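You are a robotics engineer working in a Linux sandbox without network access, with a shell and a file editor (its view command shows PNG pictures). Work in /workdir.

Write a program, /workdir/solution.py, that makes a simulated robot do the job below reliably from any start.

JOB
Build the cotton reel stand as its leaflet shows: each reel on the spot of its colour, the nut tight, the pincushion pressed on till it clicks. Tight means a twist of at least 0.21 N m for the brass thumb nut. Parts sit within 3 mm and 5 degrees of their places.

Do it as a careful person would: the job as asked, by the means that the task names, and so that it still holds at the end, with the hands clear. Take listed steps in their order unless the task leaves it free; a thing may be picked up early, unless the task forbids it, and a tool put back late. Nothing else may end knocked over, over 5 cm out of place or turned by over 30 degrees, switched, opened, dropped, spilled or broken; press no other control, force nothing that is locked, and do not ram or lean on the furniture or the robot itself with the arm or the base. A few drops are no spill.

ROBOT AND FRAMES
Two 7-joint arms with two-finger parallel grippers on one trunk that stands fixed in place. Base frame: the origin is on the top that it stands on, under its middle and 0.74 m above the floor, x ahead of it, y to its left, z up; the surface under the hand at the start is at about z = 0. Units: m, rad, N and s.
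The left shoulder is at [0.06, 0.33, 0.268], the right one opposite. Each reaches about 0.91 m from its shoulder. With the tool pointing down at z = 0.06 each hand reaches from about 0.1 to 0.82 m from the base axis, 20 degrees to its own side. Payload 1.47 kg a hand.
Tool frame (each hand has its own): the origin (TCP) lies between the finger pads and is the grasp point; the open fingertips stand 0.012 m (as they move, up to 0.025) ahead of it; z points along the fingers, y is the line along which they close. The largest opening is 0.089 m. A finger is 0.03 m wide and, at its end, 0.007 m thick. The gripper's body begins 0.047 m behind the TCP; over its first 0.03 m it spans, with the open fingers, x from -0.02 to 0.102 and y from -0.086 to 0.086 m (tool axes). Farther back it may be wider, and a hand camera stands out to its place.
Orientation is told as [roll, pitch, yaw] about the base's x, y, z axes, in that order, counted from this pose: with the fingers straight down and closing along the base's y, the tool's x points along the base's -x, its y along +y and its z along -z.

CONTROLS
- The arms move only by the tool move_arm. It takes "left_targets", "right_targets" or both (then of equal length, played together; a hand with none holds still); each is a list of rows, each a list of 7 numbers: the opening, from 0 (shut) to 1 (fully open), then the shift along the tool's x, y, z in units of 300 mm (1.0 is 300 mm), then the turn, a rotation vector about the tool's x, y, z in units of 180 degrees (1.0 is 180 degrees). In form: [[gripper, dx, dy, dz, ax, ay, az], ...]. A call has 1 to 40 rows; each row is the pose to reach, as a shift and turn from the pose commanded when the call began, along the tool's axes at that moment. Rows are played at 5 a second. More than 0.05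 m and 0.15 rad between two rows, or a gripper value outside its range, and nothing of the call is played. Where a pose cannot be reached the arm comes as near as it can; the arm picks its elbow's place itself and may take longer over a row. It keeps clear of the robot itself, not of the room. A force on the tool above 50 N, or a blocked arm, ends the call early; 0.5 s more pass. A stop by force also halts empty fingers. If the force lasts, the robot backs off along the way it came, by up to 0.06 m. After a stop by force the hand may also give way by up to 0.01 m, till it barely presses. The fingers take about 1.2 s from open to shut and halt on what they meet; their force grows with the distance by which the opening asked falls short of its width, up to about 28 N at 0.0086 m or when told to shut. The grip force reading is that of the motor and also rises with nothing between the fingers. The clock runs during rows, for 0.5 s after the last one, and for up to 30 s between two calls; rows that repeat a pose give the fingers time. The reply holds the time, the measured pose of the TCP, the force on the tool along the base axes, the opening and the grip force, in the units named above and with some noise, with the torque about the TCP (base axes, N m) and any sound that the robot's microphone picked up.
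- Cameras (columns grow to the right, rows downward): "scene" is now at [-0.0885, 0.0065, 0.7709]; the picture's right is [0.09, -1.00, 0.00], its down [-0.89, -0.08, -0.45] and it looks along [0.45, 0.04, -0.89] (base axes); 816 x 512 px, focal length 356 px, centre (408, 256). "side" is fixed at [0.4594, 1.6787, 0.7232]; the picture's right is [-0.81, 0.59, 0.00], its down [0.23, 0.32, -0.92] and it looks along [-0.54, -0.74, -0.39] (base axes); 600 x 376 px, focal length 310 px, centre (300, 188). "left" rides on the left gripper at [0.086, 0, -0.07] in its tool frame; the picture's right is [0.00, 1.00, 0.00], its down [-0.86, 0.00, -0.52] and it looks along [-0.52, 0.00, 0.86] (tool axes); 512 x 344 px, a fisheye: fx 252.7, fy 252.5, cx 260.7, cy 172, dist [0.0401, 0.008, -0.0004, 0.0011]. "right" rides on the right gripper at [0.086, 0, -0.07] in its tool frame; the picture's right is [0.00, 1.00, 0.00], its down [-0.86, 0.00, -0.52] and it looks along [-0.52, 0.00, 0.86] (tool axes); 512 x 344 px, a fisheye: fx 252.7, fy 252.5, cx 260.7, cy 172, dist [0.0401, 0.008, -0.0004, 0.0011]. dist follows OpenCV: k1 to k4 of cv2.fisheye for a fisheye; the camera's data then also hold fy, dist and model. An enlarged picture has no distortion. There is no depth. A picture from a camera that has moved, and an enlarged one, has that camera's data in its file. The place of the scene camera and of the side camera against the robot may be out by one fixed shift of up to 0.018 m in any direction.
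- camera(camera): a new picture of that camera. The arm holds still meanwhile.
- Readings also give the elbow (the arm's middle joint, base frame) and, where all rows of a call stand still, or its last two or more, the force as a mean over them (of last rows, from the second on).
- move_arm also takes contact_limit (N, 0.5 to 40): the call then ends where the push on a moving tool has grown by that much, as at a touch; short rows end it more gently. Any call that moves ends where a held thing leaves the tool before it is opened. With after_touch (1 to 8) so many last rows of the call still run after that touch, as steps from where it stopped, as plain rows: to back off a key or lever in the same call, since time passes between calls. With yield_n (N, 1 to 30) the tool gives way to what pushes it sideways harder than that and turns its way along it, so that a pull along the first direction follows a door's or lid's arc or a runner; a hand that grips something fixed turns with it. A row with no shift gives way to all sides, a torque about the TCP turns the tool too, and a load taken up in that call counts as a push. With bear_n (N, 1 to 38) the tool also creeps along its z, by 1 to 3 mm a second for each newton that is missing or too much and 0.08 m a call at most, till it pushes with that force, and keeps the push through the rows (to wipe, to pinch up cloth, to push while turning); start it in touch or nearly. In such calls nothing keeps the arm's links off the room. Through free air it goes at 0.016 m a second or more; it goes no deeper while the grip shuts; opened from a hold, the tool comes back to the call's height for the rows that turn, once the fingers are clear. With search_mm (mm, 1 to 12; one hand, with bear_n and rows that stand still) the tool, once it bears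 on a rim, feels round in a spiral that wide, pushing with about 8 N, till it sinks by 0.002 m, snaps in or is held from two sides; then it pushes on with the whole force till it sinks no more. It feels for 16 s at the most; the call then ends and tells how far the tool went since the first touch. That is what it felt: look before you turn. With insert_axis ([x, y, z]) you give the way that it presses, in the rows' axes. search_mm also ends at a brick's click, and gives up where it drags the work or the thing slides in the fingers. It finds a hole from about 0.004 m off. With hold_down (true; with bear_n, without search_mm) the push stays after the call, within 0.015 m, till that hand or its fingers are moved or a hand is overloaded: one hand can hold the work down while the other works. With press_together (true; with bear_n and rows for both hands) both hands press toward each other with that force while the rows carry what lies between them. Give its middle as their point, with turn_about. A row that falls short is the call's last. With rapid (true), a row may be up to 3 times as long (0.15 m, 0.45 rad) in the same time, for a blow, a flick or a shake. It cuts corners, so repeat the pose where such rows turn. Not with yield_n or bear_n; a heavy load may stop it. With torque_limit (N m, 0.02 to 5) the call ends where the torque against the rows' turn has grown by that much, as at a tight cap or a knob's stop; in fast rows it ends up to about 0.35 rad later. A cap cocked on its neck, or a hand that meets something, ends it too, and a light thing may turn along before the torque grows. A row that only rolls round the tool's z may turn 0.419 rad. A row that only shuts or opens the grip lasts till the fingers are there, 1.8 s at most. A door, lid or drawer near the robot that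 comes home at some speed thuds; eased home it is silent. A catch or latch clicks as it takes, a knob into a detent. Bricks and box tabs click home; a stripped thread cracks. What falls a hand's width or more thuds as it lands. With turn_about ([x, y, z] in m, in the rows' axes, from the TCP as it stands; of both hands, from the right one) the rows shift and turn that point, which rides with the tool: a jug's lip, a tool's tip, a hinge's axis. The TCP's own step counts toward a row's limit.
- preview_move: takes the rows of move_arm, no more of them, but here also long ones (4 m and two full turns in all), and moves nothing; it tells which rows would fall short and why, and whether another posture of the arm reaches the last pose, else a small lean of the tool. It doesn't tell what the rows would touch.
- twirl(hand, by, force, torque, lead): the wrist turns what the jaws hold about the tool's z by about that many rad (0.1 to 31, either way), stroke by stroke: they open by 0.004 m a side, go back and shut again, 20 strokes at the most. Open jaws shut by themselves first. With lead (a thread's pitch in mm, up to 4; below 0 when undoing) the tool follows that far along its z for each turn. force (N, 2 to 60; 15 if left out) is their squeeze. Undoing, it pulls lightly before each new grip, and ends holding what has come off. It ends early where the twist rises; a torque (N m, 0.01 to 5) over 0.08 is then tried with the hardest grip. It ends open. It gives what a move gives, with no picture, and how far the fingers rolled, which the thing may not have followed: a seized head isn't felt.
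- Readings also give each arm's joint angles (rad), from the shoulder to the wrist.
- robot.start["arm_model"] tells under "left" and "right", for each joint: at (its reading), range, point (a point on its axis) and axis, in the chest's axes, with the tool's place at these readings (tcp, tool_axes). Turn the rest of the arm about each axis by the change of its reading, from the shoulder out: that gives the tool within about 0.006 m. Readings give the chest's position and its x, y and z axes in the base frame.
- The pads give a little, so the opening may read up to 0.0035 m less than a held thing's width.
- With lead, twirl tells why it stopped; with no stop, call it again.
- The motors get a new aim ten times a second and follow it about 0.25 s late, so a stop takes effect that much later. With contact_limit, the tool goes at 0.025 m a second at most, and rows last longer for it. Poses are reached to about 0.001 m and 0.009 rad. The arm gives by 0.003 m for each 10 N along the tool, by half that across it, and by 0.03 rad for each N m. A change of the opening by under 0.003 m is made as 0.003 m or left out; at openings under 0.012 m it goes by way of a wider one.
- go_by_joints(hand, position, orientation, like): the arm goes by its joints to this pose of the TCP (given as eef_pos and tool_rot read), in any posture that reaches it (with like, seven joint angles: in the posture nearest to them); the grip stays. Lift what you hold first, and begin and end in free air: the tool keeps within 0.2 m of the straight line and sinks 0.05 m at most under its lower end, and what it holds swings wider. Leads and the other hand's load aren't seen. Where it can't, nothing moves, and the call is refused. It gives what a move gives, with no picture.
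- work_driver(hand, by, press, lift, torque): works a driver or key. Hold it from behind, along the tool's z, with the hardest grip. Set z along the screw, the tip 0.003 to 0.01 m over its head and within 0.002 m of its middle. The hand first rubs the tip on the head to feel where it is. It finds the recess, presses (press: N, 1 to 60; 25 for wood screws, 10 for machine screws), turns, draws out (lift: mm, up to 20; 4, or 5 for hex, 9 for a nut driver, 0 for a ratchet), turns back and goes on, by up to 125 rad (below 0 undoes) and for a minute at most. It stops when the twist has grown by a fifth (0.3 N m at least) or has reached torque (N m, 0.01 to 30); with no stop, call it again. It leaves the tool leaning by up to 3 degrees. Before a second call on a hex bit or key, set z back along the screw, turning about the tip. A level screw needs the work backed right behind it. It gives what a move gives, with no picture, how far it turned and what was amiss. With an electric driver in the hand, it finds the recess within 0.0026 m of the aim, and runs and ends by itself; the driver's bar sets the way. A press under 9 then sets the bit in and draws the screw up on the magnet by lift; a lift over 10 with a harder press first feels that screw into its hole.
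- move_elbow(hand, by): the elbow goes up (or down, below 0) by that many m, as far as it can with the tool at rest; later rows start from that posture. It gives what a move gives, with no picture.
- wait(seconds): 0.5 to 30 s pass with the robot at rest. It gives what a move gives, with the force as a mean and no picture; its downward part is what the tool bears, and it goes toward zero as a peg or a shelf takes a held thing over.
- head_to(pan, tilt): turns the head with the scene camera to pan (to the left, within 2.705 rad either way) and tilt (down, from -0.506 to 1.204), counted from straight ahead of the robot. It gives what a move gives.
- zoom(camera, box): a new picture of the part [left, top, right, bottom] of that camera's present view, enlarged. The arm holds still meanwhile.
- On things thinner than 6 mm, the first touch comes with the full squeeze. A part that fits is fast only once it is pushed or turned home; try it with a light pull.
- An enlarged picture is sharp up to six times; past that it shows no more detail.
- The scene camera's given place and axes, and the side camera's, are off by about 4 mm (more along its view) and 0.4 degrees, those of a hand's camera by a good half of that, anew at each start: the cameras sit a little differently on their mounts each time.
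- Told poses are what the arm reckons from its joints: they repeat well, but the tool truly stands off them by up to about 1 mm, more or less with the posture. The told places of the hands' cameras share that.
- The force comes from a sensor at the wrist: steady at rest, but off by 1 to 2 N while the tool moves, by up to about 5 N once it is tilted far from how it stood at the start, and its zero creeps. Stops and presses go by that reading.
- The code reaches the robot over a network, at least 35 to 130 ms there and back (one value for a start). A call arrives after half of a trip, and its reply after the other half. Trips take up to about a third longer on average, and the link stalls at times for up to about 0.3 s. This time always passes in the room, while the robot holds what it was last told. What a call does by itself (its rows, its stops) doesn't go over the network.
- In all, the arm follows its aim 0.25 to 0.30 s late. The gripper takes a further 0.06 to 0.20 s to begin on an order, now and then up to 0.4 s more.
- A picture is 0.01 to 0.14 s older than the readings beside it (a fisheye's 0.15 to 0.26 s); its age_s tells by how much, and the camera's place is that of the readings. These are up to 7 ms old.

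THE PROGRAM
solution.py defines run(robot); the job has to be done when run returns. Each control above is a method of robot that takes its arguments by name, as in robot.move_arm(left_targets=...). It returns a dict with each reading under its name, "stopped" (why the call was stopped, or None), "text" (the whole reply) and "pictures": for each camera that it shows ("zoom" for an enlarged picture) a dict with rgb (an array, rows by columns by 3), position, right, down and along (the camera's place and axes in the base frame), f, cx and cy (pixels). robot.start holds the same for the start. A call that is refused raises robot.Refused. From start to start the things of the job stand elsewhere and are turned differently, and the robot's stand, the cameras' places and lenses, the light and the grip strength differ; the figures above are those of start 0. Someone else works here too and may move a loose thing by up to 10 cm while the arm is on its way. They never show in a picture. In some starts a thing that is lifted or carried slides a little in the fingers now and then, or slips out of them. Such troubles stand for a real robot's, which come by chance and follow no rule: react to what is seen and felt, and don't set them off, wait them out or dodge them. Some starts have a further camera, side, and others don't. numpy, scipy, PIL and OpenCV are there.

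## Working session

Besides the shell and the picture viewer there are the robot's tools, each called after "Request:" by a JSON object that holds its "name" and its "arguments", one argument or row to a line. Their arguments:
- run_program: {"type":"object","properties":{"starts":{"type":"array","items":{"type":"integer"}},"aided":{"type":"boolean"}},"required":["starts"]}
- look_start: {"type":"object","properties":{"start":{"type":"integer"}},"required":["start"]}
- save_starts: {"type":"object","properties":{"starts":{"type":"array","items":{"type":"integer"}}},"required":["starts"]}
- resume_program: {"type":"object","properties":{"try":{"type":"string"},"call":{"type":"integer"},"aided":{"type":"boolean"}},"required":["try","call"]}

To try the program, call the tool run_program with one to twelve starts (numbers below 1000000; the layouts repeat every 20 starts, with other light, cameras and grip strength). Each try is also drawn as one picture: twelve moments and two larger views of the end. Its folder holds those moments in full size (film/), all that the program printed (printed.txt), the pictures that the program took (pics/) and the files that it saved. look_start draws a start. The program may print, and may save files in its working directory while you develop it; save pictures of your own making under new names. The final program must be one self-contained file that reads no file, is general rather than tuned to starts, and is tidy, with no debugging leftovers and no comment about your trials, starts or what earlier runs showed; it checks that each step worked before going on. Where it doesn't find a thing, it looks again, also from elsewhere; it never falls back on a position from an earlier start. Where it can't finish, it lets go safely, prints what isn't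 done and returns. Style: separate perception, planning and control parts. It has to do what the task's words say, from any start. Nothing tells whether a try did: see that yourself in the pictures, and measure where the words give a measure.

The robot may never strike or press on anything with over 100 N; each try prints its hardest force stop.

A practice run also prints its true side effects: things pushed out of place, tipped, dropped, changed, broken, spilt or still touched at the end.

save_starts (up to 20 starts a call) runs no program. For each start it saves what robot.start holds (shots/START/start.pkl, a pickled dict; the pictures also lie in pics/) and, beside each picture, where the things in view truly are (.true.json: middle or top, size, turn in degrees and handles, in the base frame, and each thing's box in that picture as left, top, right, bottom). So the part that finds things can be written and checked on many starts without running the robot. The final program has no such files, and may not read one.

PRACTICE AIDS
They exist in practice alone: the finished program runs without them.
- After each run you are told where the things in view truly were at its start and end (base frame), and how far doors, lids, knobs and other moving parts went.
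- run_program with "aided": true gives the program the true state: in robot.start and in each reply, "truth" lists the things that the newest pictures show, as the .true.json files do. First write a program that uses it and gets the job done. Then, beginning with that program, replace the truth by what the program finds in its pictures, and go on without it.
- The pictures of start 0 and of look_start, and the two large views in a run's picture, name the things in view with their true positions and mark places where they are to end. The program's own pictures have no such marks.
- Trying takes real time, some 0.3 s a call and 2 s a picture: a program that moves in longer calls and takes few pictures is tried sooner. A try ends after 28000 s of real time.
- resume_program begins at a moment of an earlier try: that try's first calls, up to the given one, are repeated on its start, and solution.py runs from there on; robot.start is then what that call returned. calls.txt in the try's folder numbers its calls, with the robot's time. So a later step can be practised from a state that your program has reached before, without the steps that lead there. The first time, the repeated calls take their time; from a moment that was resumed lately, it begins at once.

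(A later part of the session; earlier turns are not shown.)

View /tmp/m.png

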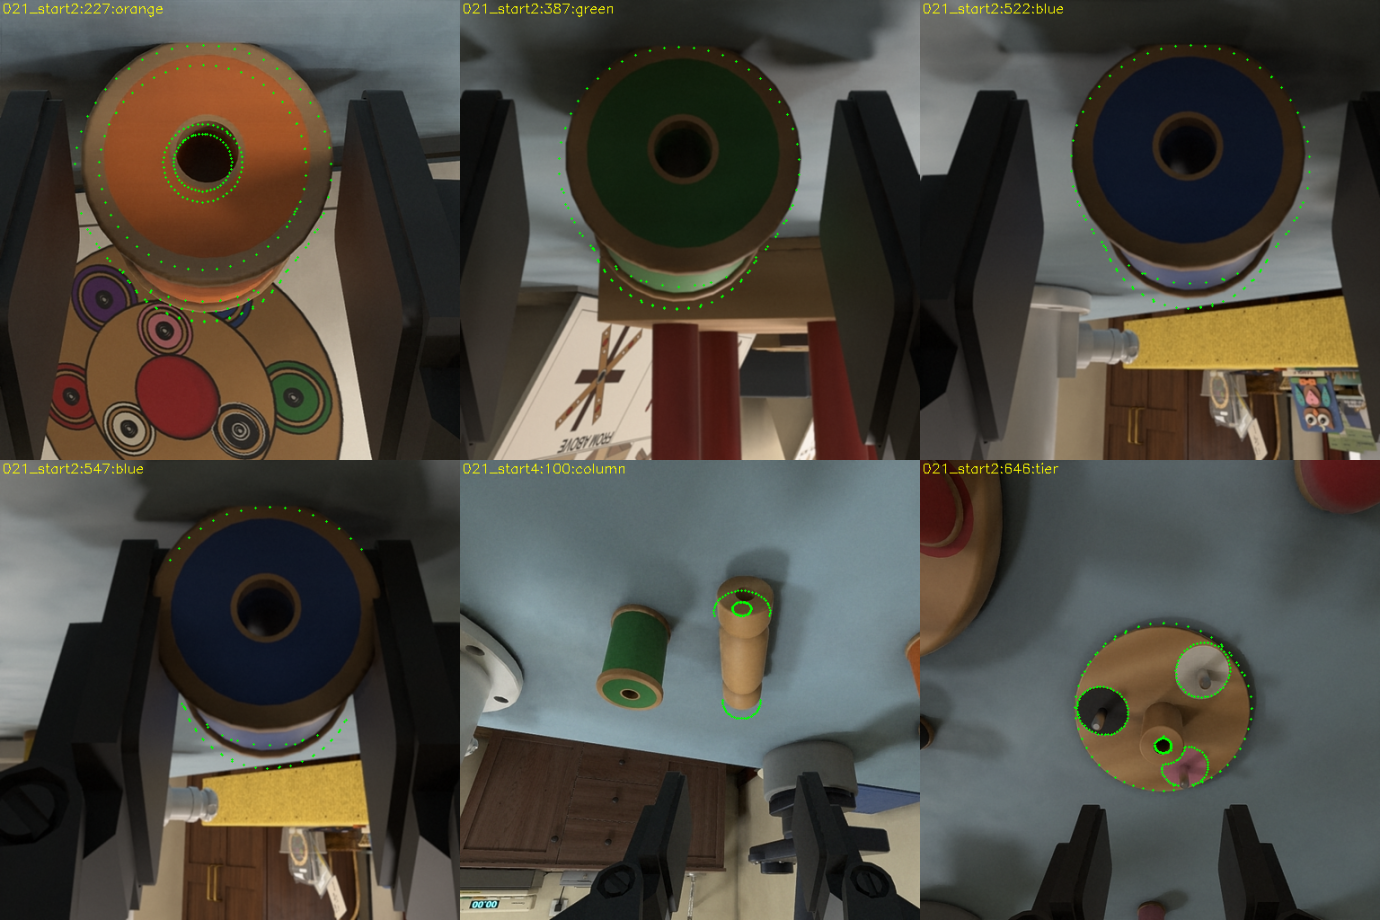

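```bash
cd /workdir; wc -l src/*.py dev/*.py; cat build.sh; cat src/00_head.py src/10_perception.py
```

```text
   282 src/00_head.py
   522 src/10_perception.py
   141 src/15_world.py
   513 src/20_planning.py
   221 src/30_control.py
   503 src/40_task.py
    33 dev/base.py
    17 dev/data.py
    46 dev/drop.py
    17 dev/e1.py
    10 dev/e10.py
    37 dev/e2.py
    39 dev/e3.py
     9 dev/e4.py
    14 dev/e5.py
    18 dev/e6.py
    34 dev/e7.py
   104 dev/e8.py
   338 dev/e9.py
    11 dev/ed.py
    18 dev/g1.py
    42 dev/g2.py
    47 dev/g3.py
    33 dev/g4.py
    22 dev/layouts.py
  2182 dev/lib.py
    19 dev/lk.py
    71 dev/log.py
     8 dev/mont.py
    22 dev/probe_run.py
    18 dev/profile_run.py
    56 dev/s1.py
    46 dev/s2.py
     4 dev/show.py
    43 dev/sv.py
    17 dev/t_arm.py
    18 dev/t_cal.py
    19 dev/t_col.py
    15 dev/t_colplot.py
    14 dev/t_conf.py
    13 dev/t_det.py
    27 dev/t_det2.py
    35 dev/t_dim.py
    38 dev/t_feas.py
    11 dev/t_ly2.py
    42 dev/t_lying.py
     7 dev/t_mem.py
    10 dev/t_ov.py
    28 dev/t_probe.py
    27 dev/t_prof.py
     7 dev/t_prof2.py
    10 dev/t_rest.py
     7 dev/t_room.py
    16 dev/t_self.py
    10 dev/t_v.py
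    17 dev/t_wb.py
     3 dev/t_wb2.py
    31 dev/t_why.py
    14 dev/t_world.py
    41 dev/vis0.py
  6017 total
#!/bin/bash
cd /workdir; cat src/*.py > dev/lib.py; cat src/*.py "$@" > solution.py; python3 -m py_compile solution.py; wc -l solution.py; date
"""Builds the cotton reel stand in the order of its leaflet.

The column goes on the rod, the six large reels on their spots, then the upper tier, the three
small reels, the thumb nut and the pincushion. The file has five parts: the kit's description,
perception, planning, control, and the job that ties them together. Units are m, rad and N.
"""
import itertools
import re
from dataclasses import dataclass, replace
from functools import lru_cache, partial
from typing import NamedTuple

import cv2
import numpy as np
from scipy.optimize import least_squares
from scipy.spatial.distance import cdist
from scipy.spatial.transform import Rotation

# ======================================================================================
# The kit and the hand
# ======================================================================================

UP = np.array([0.0, 0.0, 1.0])


def turn(vector):
    """The rotation matrix of a rotation vector."""
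    return cv2.Rodrigues(np.asarray(vector, float))[0]


def rotation_vector(matrix):
    return Rotation.from_matrix(matrix).as_rotvec()


def wrap(angle):
    return (angle + np.pi) % (2 * np.pi) - np.pi


def heading(angle):
    """The level unit vector at this angle from the base's x."""
    return np.array([np.cos(angle), np.sin(angle), 0.0])


RING = np.array([heading(a) for a in np.arange(48) * np.pi / 24])


def ball(centre, radius):
    """Six points that span a ball."""
    return centre + radius * np.vstack([np.eye(3), -np.eye(3)])


class Solid(NamedTuple):
    """A cone frustum, or a flat disc, parallel to the axis of its part."""
    material: str
    r0: float
    z0: float
    r1: float
    z1: float
    x: float = 0.0
    y: float = 0.0

    def placed(self, frame):
        """The solid of an upright part that stands at this frame."""
        x, y, rise = frame.point([self.x, self.y, 0.0])
        return self._replace(z0=self.z0 + rise, z1=self.z1 + rise, x=x, y=y)


@dataclass(frozen=True, eq=False)
class Shape:
    """A part, with its origin in the middle of its foot and z along its bore."""
    name: str
    solids: tuple
    radius: float
    height: float
    grip_width: float = 0.0
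    grip_height: float = 0.0                    # where the finger pads take it
    reversible: bool = True                     # both ends are alike
    pins: tuple = ()                            # (colour, x, y, z) of each spot with its pin
    leans: tuple = (np.pi / 2,)                 # how it may come to rest after a fall


@dataclass(frozen=True)
class Frame:
    """A place with its axes, which are the columns of a matrix."""
    origin: np.ndarray
    axes: np.ndarray

    def point(self, local):
        return self.origin + np.asarray(local) @ self.axes.T

    def carry(self, inner):
        """A frame or body that is given in this frame, as it lies outside of it."""
        return replace(inner, origin=self.point(inner.origin), axes=self.axes @ inner.axes)

    def inverse(self):
        return Frame(-self.origin @ self.axes, self.axes.T)

    def shifted(self, shift):
        return replace(self, origin=self.origin + shift)

    def at_height(self, z):
        return self.shifted(UP * (z - self.origin[2]))

    def turned(self, rotation, pivot):
        return replace(self, origin=pivot + rotation @ (self.origin - pivot),
                       axes=rotation @ self.axes)

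    def gap_to(self, other):
        """The distance and the angle between two frames."""
        return (np.linalg.norm(other.origin - self.origin),
                np.linalg.norm(rotation_vector(self.axes.T @ other.axes)))

    def is_near(self, other, distance=0.008, angle=0.12):
        return bool(np.all(np.less(self.gap_to(other), (distance, angle))))

    @property
    def yaw(self):
        return np.arctan2(-self.axes[0, 1], self.axes[1, 1])


@dataclass(frozen=True)
class Body(Frame):
    """A part at a place."""
    shape: Shape

    @property
    def middle(self):
        return self.point(UP * self.shape.height / 2)

    @property
    def upright(self):
        return self.axes[2, 2] > 0.95

    @property
    def bottom(self):
        """The z of its lowest point."""
        rise, spread = self.axes[2, 2], np.hypot(*self.axes[:2, 2])
        return self.origin[2] + min(0.0, *(z * rise - r * spread for s in self.shape.solids
                                           for r, z in ((s.r0, s.z0), (s.r1, s.z1))))

    def resting_on(self, level):
        return self.shifted(UP * (level - self.bottom))

    def rim_points(self):
        """Points round its foot, its middle and its top."""
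        return self.point(np.vstack([RING[::3] * self.shape.radius + UP * z
                                     for z in np.linspace(0, self.shape.height, 3)]))

    def posts(self):
        """Upright cylinders (x, y, radius, top) that hold it."""
        shape = self.shape
        if not self.upright:
            top = self.rim_points()[:, 2].max()
            return [(*self.point(UP * z)[:2], shape.radius, top)
                    for z in np.linspace(0, shape.height, 5)]
        solids = [s for s in shape.solids if s.z1 > s.z0] if shape.pins else [
            Solid("", shape.radius, 0.0, shape.radius, shape.height)]
        return [(*self.point([s.x, s.y, 0.0])[:2], max(s.r0, s.r1), self.origin[2] + s.z1)
                for s in solids]

    def pin(self, colour):
        """The foot of the pin on the spot of this colour."""
        return next(self.point([x, y, z]) for name, x, y, z in self.shape.pins if name == colour)


def post_distances(posts, points, radii=0.0):
    """For each post, how near the nearest of the spheres is."""
    beside = np.hypot(points[:, :1] - posts[:, 0], points[:, 1:2] - posts[:, 1]) - posts[:, 2]
    above = points[:, 2:] - posts[:, 3]
    outside = np.where((beside > 0) & (above > 0), np.hypot(beside, above),
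                       np.maximum(beside, above))
    return (outside - np.reshape(radii, (-1, 1))).min(0)


def _disc(material, radius, z, x=0.0, y=0.0):
    return Solid(material, radius, z, radius, z, x, y)


def _turned(material, *profile):
    return tuple(Solid(material, *a, *b) for a, b in zip(profile, profile[1:]))


def _reel(name, colour, radius, height, label):
    flange, thread = 0.0033, radius - 0.0014
    solids = (_turned("wood", (radius, 0.0008), (radius, flange))
              + _turned(colour, (thread, flange), (thread, height - flange))
              + _turned("wood", (radius, height - flange), (radius, height - 0.0008))
              + (_disc(colour, label, height), _disc("wood", 0.0049, height),
                 _disc("bore", 0.0036, height)))
    return Shape(name, solids, radius, height, 2 * radius, 0.55 * height)


def _spots(colours, first, ring, radius, z, tip):
    """Coloured spots in a ring, each with a pin: their solids and their places."""
    angles = first + 2 * np.pi * np.arange(len(colours)) / len(colours)
    pins = tuple((c, ring * np.cos(a), ring * np.sin(a), z) for c, a in zip(colours, angles))
    solids = tuple(_disc(c, radius, z, x, y) for c, x, y, _ in pins)
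    return solids + tuple(Solid("steel", 0.003, z, 0.003, tip, x, y) for _, x, y, _ in pins), pins


LARGE_COLOURS = ("red", "orange", "yellow", "green", "blue", "purple")
SMALL_COLOURS = ("white", "black", "pink")
BASE_TOP, BASE_PIN_TIP, ROD_TIP = 0.026, 0.060, 0.179
TIER_TOP, TIER_PIN_TIP = 0.008, 0.030
THREAD_PITCH_MM, THREAD_START = 1.25, 0.1575   # the nut slides freely down to its thread
CUSHION_SOCKET = 0.010

_base_spots, _base_pins = _spots(LARGE_COLOURS, 0.0, 0.064, 0.0192, BASE_TOP, BASE_PIN_TIP)
_tier_spots, _tier_pins = _spots(SMALL_COLOURS, np.pi / 6, 0.0372, 0.0155, TIER_TOP, TIER_PIN_TIP)

BASE = Shape("base", _turned("wood", (0.088, 0.003), (0.088, 0.021), (0.084, BASE_TOP))
             + _base_spots + _turned("steel", (0.004, BASE_TOP), (0.004, ROD_TIP)),
             0.088, BASE_TOP, reversible=False, pins=_base_pins, leans=())
COLUMN = Shape("column", _turned("wood", (0.013, 0.001), (0.013, 0.079))
               + (_disc("bore", 0.0043, 0.08),), 0.013, 0.08, 0.026, 0.071)
TIER = Shape("upper tier", _turned("wood", (0.054, 0.0008), (0.054, 0.0072)) + _tier_spots
             + _turned("wood", (0.0115, TIER_TOP), (0.0115, 0.044))
             + (_disc("bore", 0.0043, 0.044),), 0.054, 0.044, 0.023, 0.037, False, _tier_pins, ())
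NUT = Shape("thumb nut", _turned("brass", (0.0146, 0.004), (0.0146, 0.014))
            + (_disc("thread", 0.0043, 0.014),), 0.015, 0.014, 0.030, 0.014)
CUSHION = Shape("pincushion", _turned("wood", (0.0204, 0.0), (0.0204, 0.0117))
                + _turned("velvet", (0.0208, 0.0117), (0.0238, 0.0184), (0.0226, 0.0288),
                          (0.0122, 0.0372)), 0.024, 0.038, 0.048, 0.016, False, leans=(1.85, np.pi))
LARGE_REELS = {c: _reel(f"{c} reel", c, 0.016, 0.045, 0.0128) for c in LARGE_COLOURS}
SMALL_REELS = {c: _reel(f"small {c} reel", c, 0.013, 0.032, 0.010) for c in SMALL_COLOURS}
LOOSE_PARTS = (COLUMN, *LARGE_REELS.values(), TIER, *SMALL_REELS.values(), NUT, CUSHION)
ON_THE_ROD = {COLUMN: BASE_TOP, TIER: BASE_TOP + COLUMN.height,
              NUT: BASE_TOP + COLUMN.height + TIER.height, CUSHION: ROD_TIP - CUSHION_SOCKET}
SPOT_COLOUR = {shape: colour for colour, shape in (LARGE_REELS | SMALL_REELS).items()}
HOST = {shape: BASE if step <= LOOSE_PARTS.index(TIER) else TIER
        for step, shape in enumerate(LOOSE_PARTS)}


def seat_on(host, shape):
    """A part at its place on the base or the tier."""
    if shape in ON_THE_ROD:
        return Body(host.at_height(ON_THE_ROD[shape]).origin, host.axes, shape)
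    return Body(host.pin(SPOT_COLOUR[shape]), host.axes, shape)


def final_place(base, shape):
    return seat_on(base if HOST[shape] is BASE else seat_on(base, TIER), shape)


LEAFLET_WIDTH, LEAFLET_HEIGHT, LEAFLET_LEAN = 0.425, 0.265, 0.155


def leaflet_distances(foot, points):
    """How far points are from a leaflet and the room behind it, by the middle of its foot."""
    x, y, z = np.moveaxis(points - foot, -1, 0)
    before = (z * LEAFLET_LEAN - x * LEAFLET_HEIGHT) / np.hypot(LEAFLET_LEAN, LEAFLET_HEIGHT)
    return np.max([before, abs(y) - LEAFLET_WIDTH / 2, z - LEAFLET_HEIGHT], axis=0)


TOOL_DOWN = np.diag([-1.0, 1.0, -1.0])
FULL_OPENING = 0.0888
FINGER_TIP = 0.0235                             # ahead of the TCP
PAD = np.array([0.0, 0.0, 0.012])               # the point of the pads that is put on a part
HAND_CAMERA = Frame(np.array([0.0857, 0.0, -0.070]),
                    turn([0.0, -0.5437, 0.0]) @ turn(UP * np.pi / 2))


def finger_boxes(opening):
    """Fingers and their links as (low corner, high corner) in the tool's frame."""
    half = opening / 2
    one = (((-0.015, half, 0.005), (0.015, half + 0.007, FINGER_TIP)),
           ((-0.008, half, 0.005), (0.008, half + 0.015, 0.015)),
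           ((-0.016, half, -0.016), (0.016, half + 0.015, 0.005)),
           ((-0.015, half - 0.002, -0.047), (0.015, half + 0.022, -0.016)),
           ((-0.007, half + 0.015, -0.075), (0.007, min(half + 0.051, 0.087), -0.032)))
    other = tuple(((x0, -y1, z0), (x1, -y0, z1)) for (x0, y0, z0), (x1, y1, z1) in one)
    return one + other


HAND_BOXES = (((-0.025, -0.052, -0.085), (0.025, 0.052, -0.047)),       # housing
              ((-0.032, -0.050, -0.120), (0.032, 0.050, -0.085)),
              ((-0.038, -0.046, -0.150), (0.038, 0.046, -0.120)),
              ((-0.057, -0.017, -0.126), (-0.030, 0.017, -0.080)),      # block on its back
              ((0.035, -0.006, -0.130), (0.080, 0.006, -0.090)),        # camera stalk
              ((0.074, -0.018, -0.102), (0.110, 0.018, -0.064)))        # camera


# ======================================================================================
# Perception
# ======================================================================================

# Each paint's usual colour; only its chromaticity is used.
PAINTS = {
    "wood": (197, 151, 104), "red": (187, 62, 56), "orange": (218, 112, 51),
    "yellow": (204, 166, 49), "green": (70, 128, 71), "blue": (66, 95, 159),
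    "purple": (114, 70, 135), "pink": (210, 132, 140), "white": (204, 194, 175),
    "brass": (130, 93, 23), "velvet": (169, 61, 62),
}
TABLE_PAINT = np.array([118.0, 133.0, 137.0])
SUNLIGHT = np.array([1.07, 1.0, 0.88])          # how a patch of sun tints a colour
SHEEN = np.array([0.62, 1.0, 1.0])              # velvet looks greyer at its outline
DARK_MATERIALS = ("black", "bore")
MATERIALS = ("unknown", "hidden", "steel", "thread", *DARK_MATERIALS, *PAINTS)
UNKNOWN, HIDDEN, STEEL, THREAD = range(4)
MOUNT_SPREADS = np.array([0.0015, 0.0015, 0.0025, 0.003, 0.003, 0.003])


def chromaticity(rgb):
    """Two colour coordinates that do not change with brightness."""
    rgb = np.asarray(rgb, np.float32) + 2
    opponents = np.float32([[0.707, 0.408], [-0.707, 0.408], [0.0, -0.816]])
    return rgb @ opponents / rgb.sum(-1, keepdims=True)


def white_balance(rgb):
    """Gains that take out the tint of the lamps and the camera, told by the shaded table."""
    pixels = cv2.blur(np.float32(rgb), (5, 5))[::4, ::4].reshape(-1, 3)
    gains = np.log(TABLE_PAINT / (pixels[pixels[:, 1] > 45] + 1))
    gains -= gains[:, 1:2]
    gains = gains[np.linalg.norm(gains, axis=1) < 0.36]
    coolest_first = gains[np.argsort(gains[:, 2] - gains[:, 0])]
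    return np.float32(np.exp(np.median(coolest_first[:len(gains) // 5], axis=0)))


@dataclass(frozen=True)
class Camera:
    """A pinhole camera; its axes are the picture's right, its down and the line of sight."""
    position: np.ndarray
    axes: np.ndarray
    focal: float
    centre: np.ndarray
    size: tuple

    def project(self, points):
< truncated lines 394-549 >
...front,
                    view.finger_corners() if reach == 0 else ())

    def mean_over(mask, material):
        mask = np.float32(mask / mask.sum())
        patch = cut(view.likeness(material, factor), corner - reach, size + 2 * reach)
        if reach == 0:
            return (patch * mask).sum(keepdims=True)
        return cv2.matchTemplate(patch, mask, cv2.TM_CCORR)

    depths = {MATERIALS[m]: np.minimum(cv2.distanceTransform(np.uint8(labels == m), cv2.DIST_L2, 3), 4)
              for m in np.unique(labels) if m > THREAD and (labels == m).sum() >= 6}
    if not depths:
        return nothing
    terms = [mean_over(depth ** 2, material) for material, depth in depths.items()]
    weights = [(0.4 if material == "bore" else 1.0) * min(1.0, depth[depth > 0].mean() / 2.5) ** 2
               for material, depth in depths.items()]
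    weights = list(np.divide(weights, max(weights)))
    own = ((labels > HIDDEN) & (labels != STEEL)).astype(np.uint8)
    grown = [cv2.dilate(own, cv2.getStructuringElement(cv2.MORPH_ELLIPSE, (2 * k + 1,) * 2))
             for k in (1, band + 1)]
    around = (grown[1] > grown[0]) & (labels == UNKNOWN)
    if alone and around.any():
        vivid = [material for material in depths if material not in ("white", *DARK_MATERIALS)]
        if body.shape.pins:
            vivid = ["wood"]
        spill = sum(mean_over(around, material) for material in vivid)
        terms.append(1 - 1.5 * spill)
        weights.append(1.5)
    logs = [w * np.log(np.clip(t, 0.02, 1)) for w, t in zip(weights, terms)]
    return np.exp(sum(logs) / sum(weights))


def candidates(view, poses, count=4):
    """The likeliest places of a part. poses lists the ways in which it may rest."""
    shape = poses[0].shape
    ahead = view.camera.on_level(np.divide(view.camera.size, 2), 0.0)
    pixel = view.camera.pixel_size(ahead) if ahead is not None else 0.001
    factor = max(1, round(max(shape.radius / 16, 0.0011) / pixel))
    camera, reach = view.camera.shrunk(factor), 24
    materials = {solid.material for solid in shape.solids} & {*PAINTS, "black"}
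    if shape is CUSHION:
        materials.remove("wood")                # it is hidden from above
    paints = [view.likeness(material, factor) > 0.5 for material in materials]
    found = []
    for cell in itertools.product(*(range(reach, s + reach, 2 * reach) for s in camera.size)):
        near = np.s_[max(cell[1] - 2 * reach, 0):cell[1] + 2 * reach,
                     max(cell[0] - 2 * reach, 0):cell[0] + 2 * reach]
        if sum(np.count_nonzero(paint[near]) < 6 for paint in paints) > len(paints) // 3:
            continue
        for pose in poses:
            anchor = camera.on_level(cell, pose.middle[2])
            if anchor is None or not (-0.15 < anchor[0] < 0.9 and abs(anchor[1]) < 1.0):
                break
            body = pose.shifted(anchor - pose.middle)
            _, score, _, peak = cv2.minMaxLoc(resemblance(view, body, factor, reach))
            middle = camera.on_level(np.add(cell, peak) - reach, pose.middle[2])
            if score > 0.3 and middle is not None:
                found.append((score, body.shifted(middle - anchor)))
    best = []
    for _, body in sorted(found, key=lambda item: -item[0]):
        if len(best) < count and all(np.linalg.norm(body.middle - other.middle) > shape.radius
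                                     for other in best):
            best.append(body)
    return best


# ---- Measuring a part by its edges ---------------------------------------------------

class Edges(NamedTuple):
    """Points on a part's rims, with where the picture shows each of them."""
    local: np.ndarray
    pixels: np.ndarray
    normals: np.ndarray
    weights: np.ndarray

    def misses(self, camera, body):
        return ((camera.project(body.point(self.local)) - self.pixels) * self.normals).sum(1)


def visible_rims(view, body, in_front):
    """The rim points at which the material changes: place, pixel, normal and both materials.

    The base's own rim is rounded and is left out.
    """
    solids = [s for s in body.shape.solids if s.material != "steel" and s.r0 < BASE.radius]
    rims = {(s.x, s.y, r, z): circle(s, r, z) for s in solids
            for r, z in ((s.r0, s.z0), (s.r1, s.z1))
            if not any(lid.z0 == z < lid.z1 and lid.r0 > r and s.z0 < z for lid in solids)}
    local = np.vstack(list(rims.values()))
    tangents = np.tile(np.cross(UP, RING), (len(rims), 1))
    camera = view.camera
    pixels = camera.project(body.point(local))
    normals = (camera.project(body.point(local + 1e-4 * tangents)) - pixels)[:, ::-1] * [1, -1]
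    normals /= np.linalg.norm(normals, axis=1, keepdims=True) + 1e-12
    labels = render(camera, body, in_front, view.finger_corners())
    sides = []
    for step in (-1.6, 1.6):
        at = np.clip(np.round(pixels + step * normals).astype(int), 0, np.subtract(camera.size, 1))
        sides.append(labels[at[:, 1], at[:, 0]])
    before, after = sides
    keep = (before != after) & camera.inside(pixels, 4) & ~np.isin(sides, (HIDDEN, STEEL)).any(0)
    return local[keep], pixels[keep], normals[keep], before[keep], after[keep]


def measure_edges(view, body, reach, in_front=()):
    """Looks up to reach metres across each rim for a step between the expected materials."""
    local, pixels, normals, before, after = visible_rims(view, body, in_front)
    if len(local) < 12:
        return None
    span = int(np.clip(reach / view.camera.pixel_size(body.middle), 2, 60))
    offsets = np.arange(-span - 2.5, span + 2.6, 0.5)
    lines = pixels[:, None] + offsets[:, None] * normals[:, None]
    colours = sample(view.log, lines)
    step = colours[:, 6:-4] - colours[:, 4:-6]
    contrast = np.linalg.norm(step - 0.6 * step.mean(2, keepdims=True), axis=2)
    strength = np.sqrt(contrast)
    for materials, shifted in ((before, lines[:, :-10]), (after, lines[:, 10:])):
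        for material in np.unique(materials[materials > THREAD]):
            rows = materials == material
            strength[rows] *= 0.2 + 0.8 * sample(view.likeness(MATERIALS[material]), shifted[rows])
    peaks = (contrast[:, 1:-1] >= contrast[:, :-2]) & (contrast[:, 1:-1] >= contrast[:, 2:])
    strength = strength[:, 1:-1] * peaks
    rows, best = np.arange(len(local)), strength.argmax(1)
    a, b, c = (contrast[rows, best + k] for k in range(3))
    offset = offsets[best + 6] + 0.25 * np.clip((a - c) / np.minimum(a - 2 * b + c, -1e-6), -1, 1)
    weights = np.clip((strength[rows, best] - 0.08) / 0.15, 0, 1)
    return Edges(local, pixels + offset[:, None] * normals, normals, weights)


def nearest_last(view, bodies):
    """The bodies in the order in which they cover one another."""
    return sorted(bodies, key=lambda body: (round(body.origin[2], 3),
                                            -np.linalg.norm(body.origin - view.camera.position)))


def measure_together(view, body, riders, reach, in_front):
    """The edges of a body and of the parts that stand on it, which are given in its frame."""
    bodies = [body] + nearest_last(view, map(body.carry, riders))
    found = []
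    for k, part in enumerate(bodies):
        edges = measure_edges(view, part, reach, [*bodies[k + 1:], *in_front])
        if edges is not None:
            found.append(edges._replace(local=body.inverse().point(part.point(edges.local))))
    return Edges(*map(np.concatenate, zip(*found))) if found else None


class Fit(NamedTuple):
    body: Body
    support: float                              # the share of its rims that the picture shows
    edges: Edges = None


def edge_support(view, body, edges):
    tolerance = max(1.2, 0.0005 / view.camera.pixel_size(body.middle))
    return float(np.mean(edges.weights * (abs(edges.misses(view.camera, body)) < tolerance)))


def fit_edges(view, place, spreads, reaches, in_front=(), riders=()):
    """Fits place(values) -> body to the picture; spreads are the values' likely sizes."""
    spreads = np.asarray(spreads, float)
    values = np.zeros(len(spreads))
    for reach in reaches:
        body = place(values * spreads)
        edges = measure_together(view, body, riders, reach, in_front)
        if edges is None:
            return Fit(body, 0.0)

        def residuals(v):
            return np.append(edges.weights * edges.misses(view.camera, place(v * spreads)), v)

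        scale = max(0.5, 0.2 * reach / view.camera.pixel_size(body.middle))
        values = least_squares(residuals, values, loss="cauchy", f_scale=scale, max_nfev=15).x
    body = place(values * spreads)
    return Fit(body, edge_support(view, body, edges), edges)


def fit_resting(view, body, in_front=(), riders=(), reach=0.004, loose_height=False):
    """Measures a part that rests at a known height: its x, y and turn about the vertical."""
    def place(values):
        shift = [values[0], values[1], values[3] if loose_height else 0.0]
        return body.turned(turn(UP * values[2]), body.middle).shifted(shift)

    turnable = bool(body.shape.pins) or abs(body.axes[2, 2]) < 0.95
    spreads = [0.02, 0.02, 0.5 if turnable else 0.0] + [0.005] * loose_height
    return fit_edges(view, place, spreads, (reach, reach * 0.6, 0.0012, 0.0008), in_front, riders)


def fit_on_pin(view, body, in_front):
    """Measures a part on its pin, on which it may stand higher or lower than expected."""
    def place(values):
        return body.turned(turn(UP * values[3]), body.origin).shifted(values[:3])

    spreads = [0.0003, 0.0003, 0.01, 0.3 * bool(body.shape.pins)]
    return fit_edges(view, place, spreads, (0.004, 0.0025, 0.0012, 0.0008), in_front)


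def calibrate(views, fits):
    """The error of a hand camera's mount, from fits of the base in views from several sides.

    Returns the error, the base's place, and the largest mean miss in any view, in metres.
    """
    first = fits[0].body.at_height(0.0)

    def place(values):
        return first.turned(turn(UP * values[8]), first.origin).shifted([*values[6:8], 0.0])

    def misses(values):
        base = place(values)
        return [fit.edges.weights * fit.edges.misses(view.told.corrected(values[:6]), base)
                * view.camera.pixel_size(base.origin) for view, fit in zip(views, fits)]

    def residuals(values):
        return np.concatenate([*misses(values), 0.001 * values[:6] / MOUNT_SPREADS]) / 0.0003

    values = least_squares(residuals, np.zeros(9), loss="soft_l1", x_scale=0.003).x
    return values[:6], place(values), max(abs(m).mean() for m in misses(values))


def fit_held(view, held):
    """Measures a part that may have slid in the fingers; the fit is in the robot's frame."""
    def placer(start):
        def place(values):
            twist = turn([0.0, values[3], 0.0]) @ turn(start.axes[:, 2] * values[4])
            return view.tool.carry(start.turned(twist, PAD).shifted(values[:3]))
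        return place

    spreads = [0.003, 0.001, 0.003, 0.05, 0.1 * bool(held.shape.pins)]
    down = -view.tool.axes[2]
    return max((fit_edges(view, placer(held.shifted(down * slide)), spreads,
                          (0.003, 0.002, 0.0012, 0.0008)) for slide in (0.0, 0.005, 0.01, 0.015)),
               key=lambda fit: fit.support)


def resting_poses(shape, level=0.0, lean=0.0):
    """The part on a level, with its axis leaning so far, turned in each way that shows."""
    body = Body(np.zeros(3), turn([0.0, lean, 0.0]), shape).resting_on(level)
    turns = 1 if lean % np.pi == 0 and not shape.pins else 12 if shape.reversible else 24
    return [body.turned(turn(UP * k * np.pi / 12), body.middle) for k in range(turns)]


class Sighting(NamedTuple):
    body: Body
    score: float


def judge(view, fit, in_front=(), alone=True):
    """A score from 0 to 1 for a fit, by its colours and its edges."""
    colours = float(resemblance(view, fit.body, in_front=in_front, alone=alone)[0, 0])
    return Sighting(fit.body, colours ** 0.7 * fit.support ** 0.3)


def sightings(view, poses):
    """The places at which the picture seems to show a part."""
    return [judge(view, fit_resting(view, body, reach=max(0.004, body.shape.radius / 7)))
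            for body in candidates(view, poses)]


# ---- The room ------------------------------------------------------------------------

def edge_score(view, image, inner, outer, step):
    """For each row of point pairs, the share in which the image is higher at the inner point."""
    pixels = [view.camera.project(points) for points in (inner, outer)]
    seen = view.camera.inside(pixels[0]) & view.camera.inside(pixels[1])
    rise = sample(image, pixels[0]) - sample(image, pixels[1])
    return (np.clip(rise / step, -1, 1) * seen).mean(-1)


def blueness(view):
    return cv2.GaussianBlur(view.log[..., 2] - view.log[..., 0], (0, 0), 0.8)


def find_wall(view, outward, along):
    """How far off, in this direction, the blue table ends at a wall; None if it isn't seen."""
    distances = np.arange(0.45, 1.0, 0.004)
    line = distances[:, None, None] * outward + along
    scores = edge_score(view, blueness(view), line - 0.012 * outward, line + 0.012 * outward, 0.2)
    scores = np.convolve(scores, np.ones(5) / 5, "same")
    strong = np.flatnonzero(scores > max(0.1, 0.45 * scores.max()))
    if not len(strong):
        return None
    last = strong[strong > strong[-1] - 8]
    return float(distances[last[scores[last].argmax()]])


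def find_walls(view):
    """The x of the wall ahead and the y of the wall to the right."""
    x, y = np.eye(3)[:2]
    right = find_wall(view, -y, np.linspace(-0.05, 0.7, 100)[:, None] * x)
    if right is None:
        return None
    ahead = find_wall(view, x, (np.linspace(0.0, 1.3, 130)[:, None] - right) * y)
    return None if ahead is None else (ahead, -right)


def leaflet_points(across, up):
    """Points on a leaflet whose foot's middle is at the origin; up runs from 0 to 1."""
    across, up = np.broadcast_arrays(across, up)
    return np.stack([up * LEAFLET_LEAN, across, up * LEAFLET_HEIGHT], -1)


def find_leaflets(view):
    """The middle of the foot of each leaflet that leans on the table."""
    half, gap = LEAFLET_WIDTH / 2, 0.01
    across, up = np.linspace(-half + gap, half - gap, 16), np.linspace(0.05, 0.95, 12)
    inner, outer = (np.vstack([leaflet_points(across, d / 0.3), leaflet_points(across, 1 - d / 0.3),
                               leaflet_points(half - d, up), leaflet_points(d - half, up)])
                    for d in (gap, -gap))
    feet = np.array([(x, y, 0.0) for x in np.arange(0.3, 0.7, 0.005)
                     for y in np.arange(-0.7, 1.1, 0.006)])
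    red = cv2.dilate(view.log[..., 0], np.ones((2, 2), np.uint8))
    scores = np.concatenate([edge_score(view, red, some + inner, some + outer, 0.2)
                             for some in np.array_split(feet[:, None], 20)])
    result = []
    while scores.max() > 0.4:
        result.append(feet[scores.argmax()])
        scores[abs(feet[:, 1] - result[-1][1]) < LEAFLET_WIDTH] = 0
    return result
```

```bash
cd /workdir; sed -n 36,275p src/10_perception.py
```

```text
@dataclass(frozen=True)
class Camera:
    """A pinhole camera; its axes are the picture's right, its down and the line of sight."""
    position: np.ndarray
    axes: np.ndarray
    focal: float
    centre: np.ndarray
    size: tuple

    def project(self, points):
        local = (points - self.position) @ self.axes
        return local[..., :2] / np.maximum(local[..., 2:], 0.005) * self.focal + self.centre

    def on_level(self, pixel, height):
        """Where a pixel's ray meets the level plane at this height, or None."""
        ray = self.axes @ np.append((np.asarray(pixel) - self.centre) / self.focal, 1.0)
        if ray[2] > -0.2:
            return None
        return self.position + ray * (height - self.position[2]) / ray[2]

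    def inside(self, pixels, border=0.0):
        return np.all((pixels >= border) & (pixels <= np.subtract(self.size, 1 + border)), axis=-1)

    def pixel_size(self, point):
        return max((point - self.position) @ self.axes[:, 2], 0.005) / self.focal

    def corrected(self, error):
        """The camera after a shift and a turn, both given in its own axes."""
        return replace(self, position=self.position + self.axes @ error[:3],
                       axes=self.axes @ turn(error[3:]))

    def window(self, corner, size):
        return replace(self, centre=self.centre - corner, size=tuple(int(s) for s in size))

    def shrunk(self, factor):
        return replace(self, focal=self.focal / factor, centre=(self.centre + 0.5) / factor - 0.5,
                       size=(self.size[0] // factor, self.size[1] // factor))


class View:
    """A picture with its camera. A hand's view also knows where its own fingers are."""

    def __init__(self, picture, gains, mount_error=np.zeros(6), opening=None):
        self.rgb = cv2.GaussianBlur(np.float32(picture["rgb"]) * gains, (0, 0), 0.7)
        axes = np.column_stack([picture["right"], picture["down"], picture["along"]])
        self.told = Camera(np.array(picture["position"], float), turn(rotation_vector(axes)),
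                           picture["f"], np.array([picture["cx"], picture["cy"]]) - 0.5,
                           self.rgb.shape[1::-1])
        self.camera = self.told.corrected(mount_error)
        self.opening = opening
        self.tool = Frame(self.told.position, self.told.axes).carry(HAND_CAMERA.inverse())
        self.log = np.log(self.rgb + 12)
        self.chroma = chromaticity(self.rgb)
        self._likeness = {}

    def likeness(self, material, factor=1):
        """For each pixel, from 0 to 1, how much it looks like the material."""
        if (material, factor) not in self._likeness:
            if factor == 1:
                result = self._compare(material)
            else:
                width, height = self.camera.shrunk(factor).size
                result = cv2.resize(self.likeness(material)[:height * factor, :width * factor],
                                    (width, height), interpolation=cv2.INTER_AREA)
            self._likeness[material, factor] = result.astype(np.float32)
        return self._likeness[material, factor]

    def _compare(self, material):
        if material in DARK_MATERIALS:
            return np.clip((0.72 - self._relative_brightness()) / 0.25, 0, 1)
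        light = SHEEN if material == "velvet" else SUNLIGHT
        paint, tinted = chromaticity([PAINTS[material], light * PAINTS[material]])
        strength = np.linalg.norm(paint)
        x, y = paint / strength
        scale = np.float32([[x, -y], [y, x]]) / np.float32([0.03 + 0.1 * strength,
                                                            0.02 + 0.02 * strength])
        offset, tint = (self.chroma - paint) @ scale, (tinted - paint) @ scale
        offset -= np.clip(offset @ tint / (tint @ tint), 0, 1)[..., None] * tint
        result = 1 / (1 + ((offset ** 2).sum(-1) / 3) ** 2)
        if material == "white":
            result *= np.clip((self._relative_brightness() - 0.35) / 0.25, 0, 1)
        return result

    def _relative_brightness(self):
        """Brightness against the brightest nearby, which shadows change little."""
        brightness = self.rgb.max(-1)
        reach = 2 * int(0.045 * self.camera.focal / (1 if self.opening is not None else 5)) + 1
        smooth = cv2.blur(brightness, (3, 3))
        return brightness / (cv2.dilate(smooth, np.ones((reach, reach), np.uint8)) + 1)

    def finger_corners(self):
        boxes = finger_boxes(self.opening) if self.opening is not None else ()
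        return [self.tool.point(list(itertools.product(*zip(*box)))) for box in boxes]


def sample(image, pixels):
    grid = np.asarray(pixels, np.float32).reshape(-1, pixels.shape[-2], 2)
    values = cv2.remap(image, grid, None, cv2.INTER_LINEAR, borderMode=cv2.BORDER_REPLICATE)
    return values.reshape(pixels.shape[:-1] + image.shape[2:])


# ---- Drawing a part as a camera would see it -----------------------------------------

def circle(solid, radius, z):
    return RING * radius + [solid.x, solid.y, z]


def fill_hull(canvas, camera, points, value):
    pixels = np.clip(camera.project(points), -4000, 4000)
    cv2.fillConvexPoly(canvas, cv2.convexHull(np.int32(np.round(pixels * 16))), value, shift=4)


def draw(canvas, camera, body, material=None):
    """Paints the body's materials, or all of it in one material, from far to near."""
    eye = (camera.position - body.origin) @ body.axes[:, 2]
    facing = [s for s in body.shape.solids if s.z0 < s.z1 or eye > s.z1]
    for solid in sorted(facing, key=lambda s: -abs((s.z0 + s.z1) / 2 - eye)):
        rims = np.vstack([circle(solid, solid.r0, solid.z0), circle(solid, solid.r1, solid.z1)])
        fill_hull(canvas, camera, body.point(rims), MATERIALS.index(material or solid.material))


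def render(camera, body, in_front=(), fingers=()):
    """The material that each pixel should show."""
    canvas = np.zeros(camera.size[::-1], np.uint8)
    draw(canvas, camera, body)
    for other in in_front:
        draw(canvas, camera, other, "hidden")
    for corners in fingers:
        fill_hull(canvas, camera, corners, HIDDEN)
    return canvas


def frame_round(camera, body, border):
    """Corner and size of the box of pixels that holds the body."""
    rims = [circle(s, r, z)[::4] for s in body.shape.solids if s.material != "steel"
            for r, z in ((s.r0, s.z0), (s.r1, s.z1))]
    pixels = np.clip(camera.project(body.point(np.vstack(rims))), -1500, 2500)
    corner = np.floor(pixels.min(0) - border).astype(int)
    return corner, np.ceil(pixels.max(0) + border).astype(int) - corner


def cut(image, corner, size, outside=0.0):
    """A box of the image, filled up where it lies outside."""
    result = np.full((size[1], size[0]), outside, image.dtype)
    low, high = np.maximum(corner, 0), np.minimum(corner + size, image.shape[1::-1])
    if np.all(high > low):
        a, b = low - corner, high - corner
        result[a[1]:b[1], a[0]:b[0]] = image[low[1]:high[1], low[0]:high[0]]
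    return result


# ---- Finding a part by its colours ---------------------------------------------------

def resemblance(view, body, factor=1, reach=0, in_front=(), alone=True):
    """How well the picture shows the body, from 0 to 1, at each shift of up to reach pixels.

    Every material has to be where the body has it and, for a body that stands alone, not in
    the band round it.
    """
    camera = view.camera.shrunk(factor)
    band = max(2, round(0.3 * min(body.shape.radius, 0.03) / camera.pixel_size(body.middle)))
    corner, size = frame_round(camera, body, band + 1)
    nothing = np.zeros((2 * reach + 1, 2 * reach + 1), np.float32)
    if size.max() > 1200:
        return nothing
    labels = render(camera.window(corner, size), body, in_front,
                    view.finger_corners() if reach == 0 else ())

    def mean_over(mask, material):
        mask = np.float32(mask / mask.sum())
        patch = cut(view.likeness(material, factor), corner - reach, size + 2 * reach)
        if reach == 0:
            return (patch * mask).sum(keepdims=True)
        return cv2.matchTemplate(patch, mask, cv2.TM_CCORR)

    depths = {MATERIALS[m]: np.minimum(cv2.distanceTransform(np.uint8(labels == m), cv2.DIST_L2, 3), 4)
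              for m in np.unique(labels) if m > THREAD and (labels == m).sum() >= 6}
    if not depths:
        return nothing
    terms = [mean_over(depth ** 2, material) for material, depth in depths.items()]
    weights = [(0.4 if material == "bore" else 1.0) * min(1.0, depth[depth > 0].mean() / 2.5) ** 2
               for material, depth in depths.items()]
    weights = list(np.divide(weights, max(weights)))
    own = ((labels > HIDDEN) & (labels != STEEL)).astype(np.uint8)
    grown = [cv2.dilate(own, cv2.getStructuringElement(cv2.MORPH_ELLIPSE, (2 * k + 1,) * 2))
             for k in (1, band + 1)]
    around = (grown[1] > grown[0]) & (labels == UNKNOWN)
    if alone and around.any():
        vivid = [material for material in depths if material not in ("white", *DARK_MATERIALS)]
        if body.shape.pins:
            vivid = ["wood"]
        spill = sum(mean_over(around, material) for material in vivid)
        terms.append(1 - 1.5 * spill)
        weights.append(1.5)
    logs = [w * np.log(np.clip(t, 0.02, 1)) for w, t in zip(weights, terms)]
    return np.exp(sum(logs) / sum(weights))


def candidates(view, poses, count=4):
    """The likeliest places of a part. poses lists the ways in which it may rest."""
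    shape = poses[0].shape
    ahead = view.camera.on_level(np.divide(view.camera.size, 2), 0.0)
    pixel = view.camera.pixel_size(ahead) if ahead is not None else 0.001
    factor = max(1, round(max(shape.radius / 16, 0.0011) / pixel))
    camera, reach = view.camera.shrunk(factor), 24
    materials = {solid.material for solid in shape.solids} & {*PAINTS, "black"}
    if shape is CUSHION:
        materials.remove("wood")                # it is hidden from above
    paints = [view.likeness(material, factor) > 0.5 for material in materials]
    found = []
    for cell in itertools.product(*(range(reach, s + reach, 2 * reach) for s in camera.size)):
        near = np.s_[max(cell[1] - 2 * reach, 0):cell[1] + 2 * reach,
                     max(cell[0] - 2 * reach, 0):cell[0] + 2 * reach]
        if sum(np.count_nonzero(paint[near]) < 6 for paint in paints) > len(paints) // 3:
            continue
        for pose in poses:
            anchor = camera.on_level(cell, pose.middle[2])
            if anchor is None or not (-0.15 < anchor[0] < 0.9 and abs(anchor[1]) < 1.0):
                break
            body = pose.shifted(anchor - pose.middle)
            _, score, _, peak = cv2.minMaxLoc(resemblance(view, body, factor, reach))
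            middle = camera.on_level(np.add(cell, peak) - reach, pose.middle[2])
            if score > 0.3 and middle is not None:
                found.append((score, body.shifted(middle - anchor)))
    best = []
    for _, body in sorted(found, key=lambda item: -item[0]):
        if len(best) < count and all(np.linalg.norm(body.middle - other.middle) > shape.radius
                                     for other in best):
            best.append(body)
    return best


# ---- Measuring a part by its edges ---------------------------------------------------

class Edges(NamedTuple):
    """Points on a part's rims, with where the picture shows each of them."""
    local: np.ndarray
    pixels: np.ndarray
```

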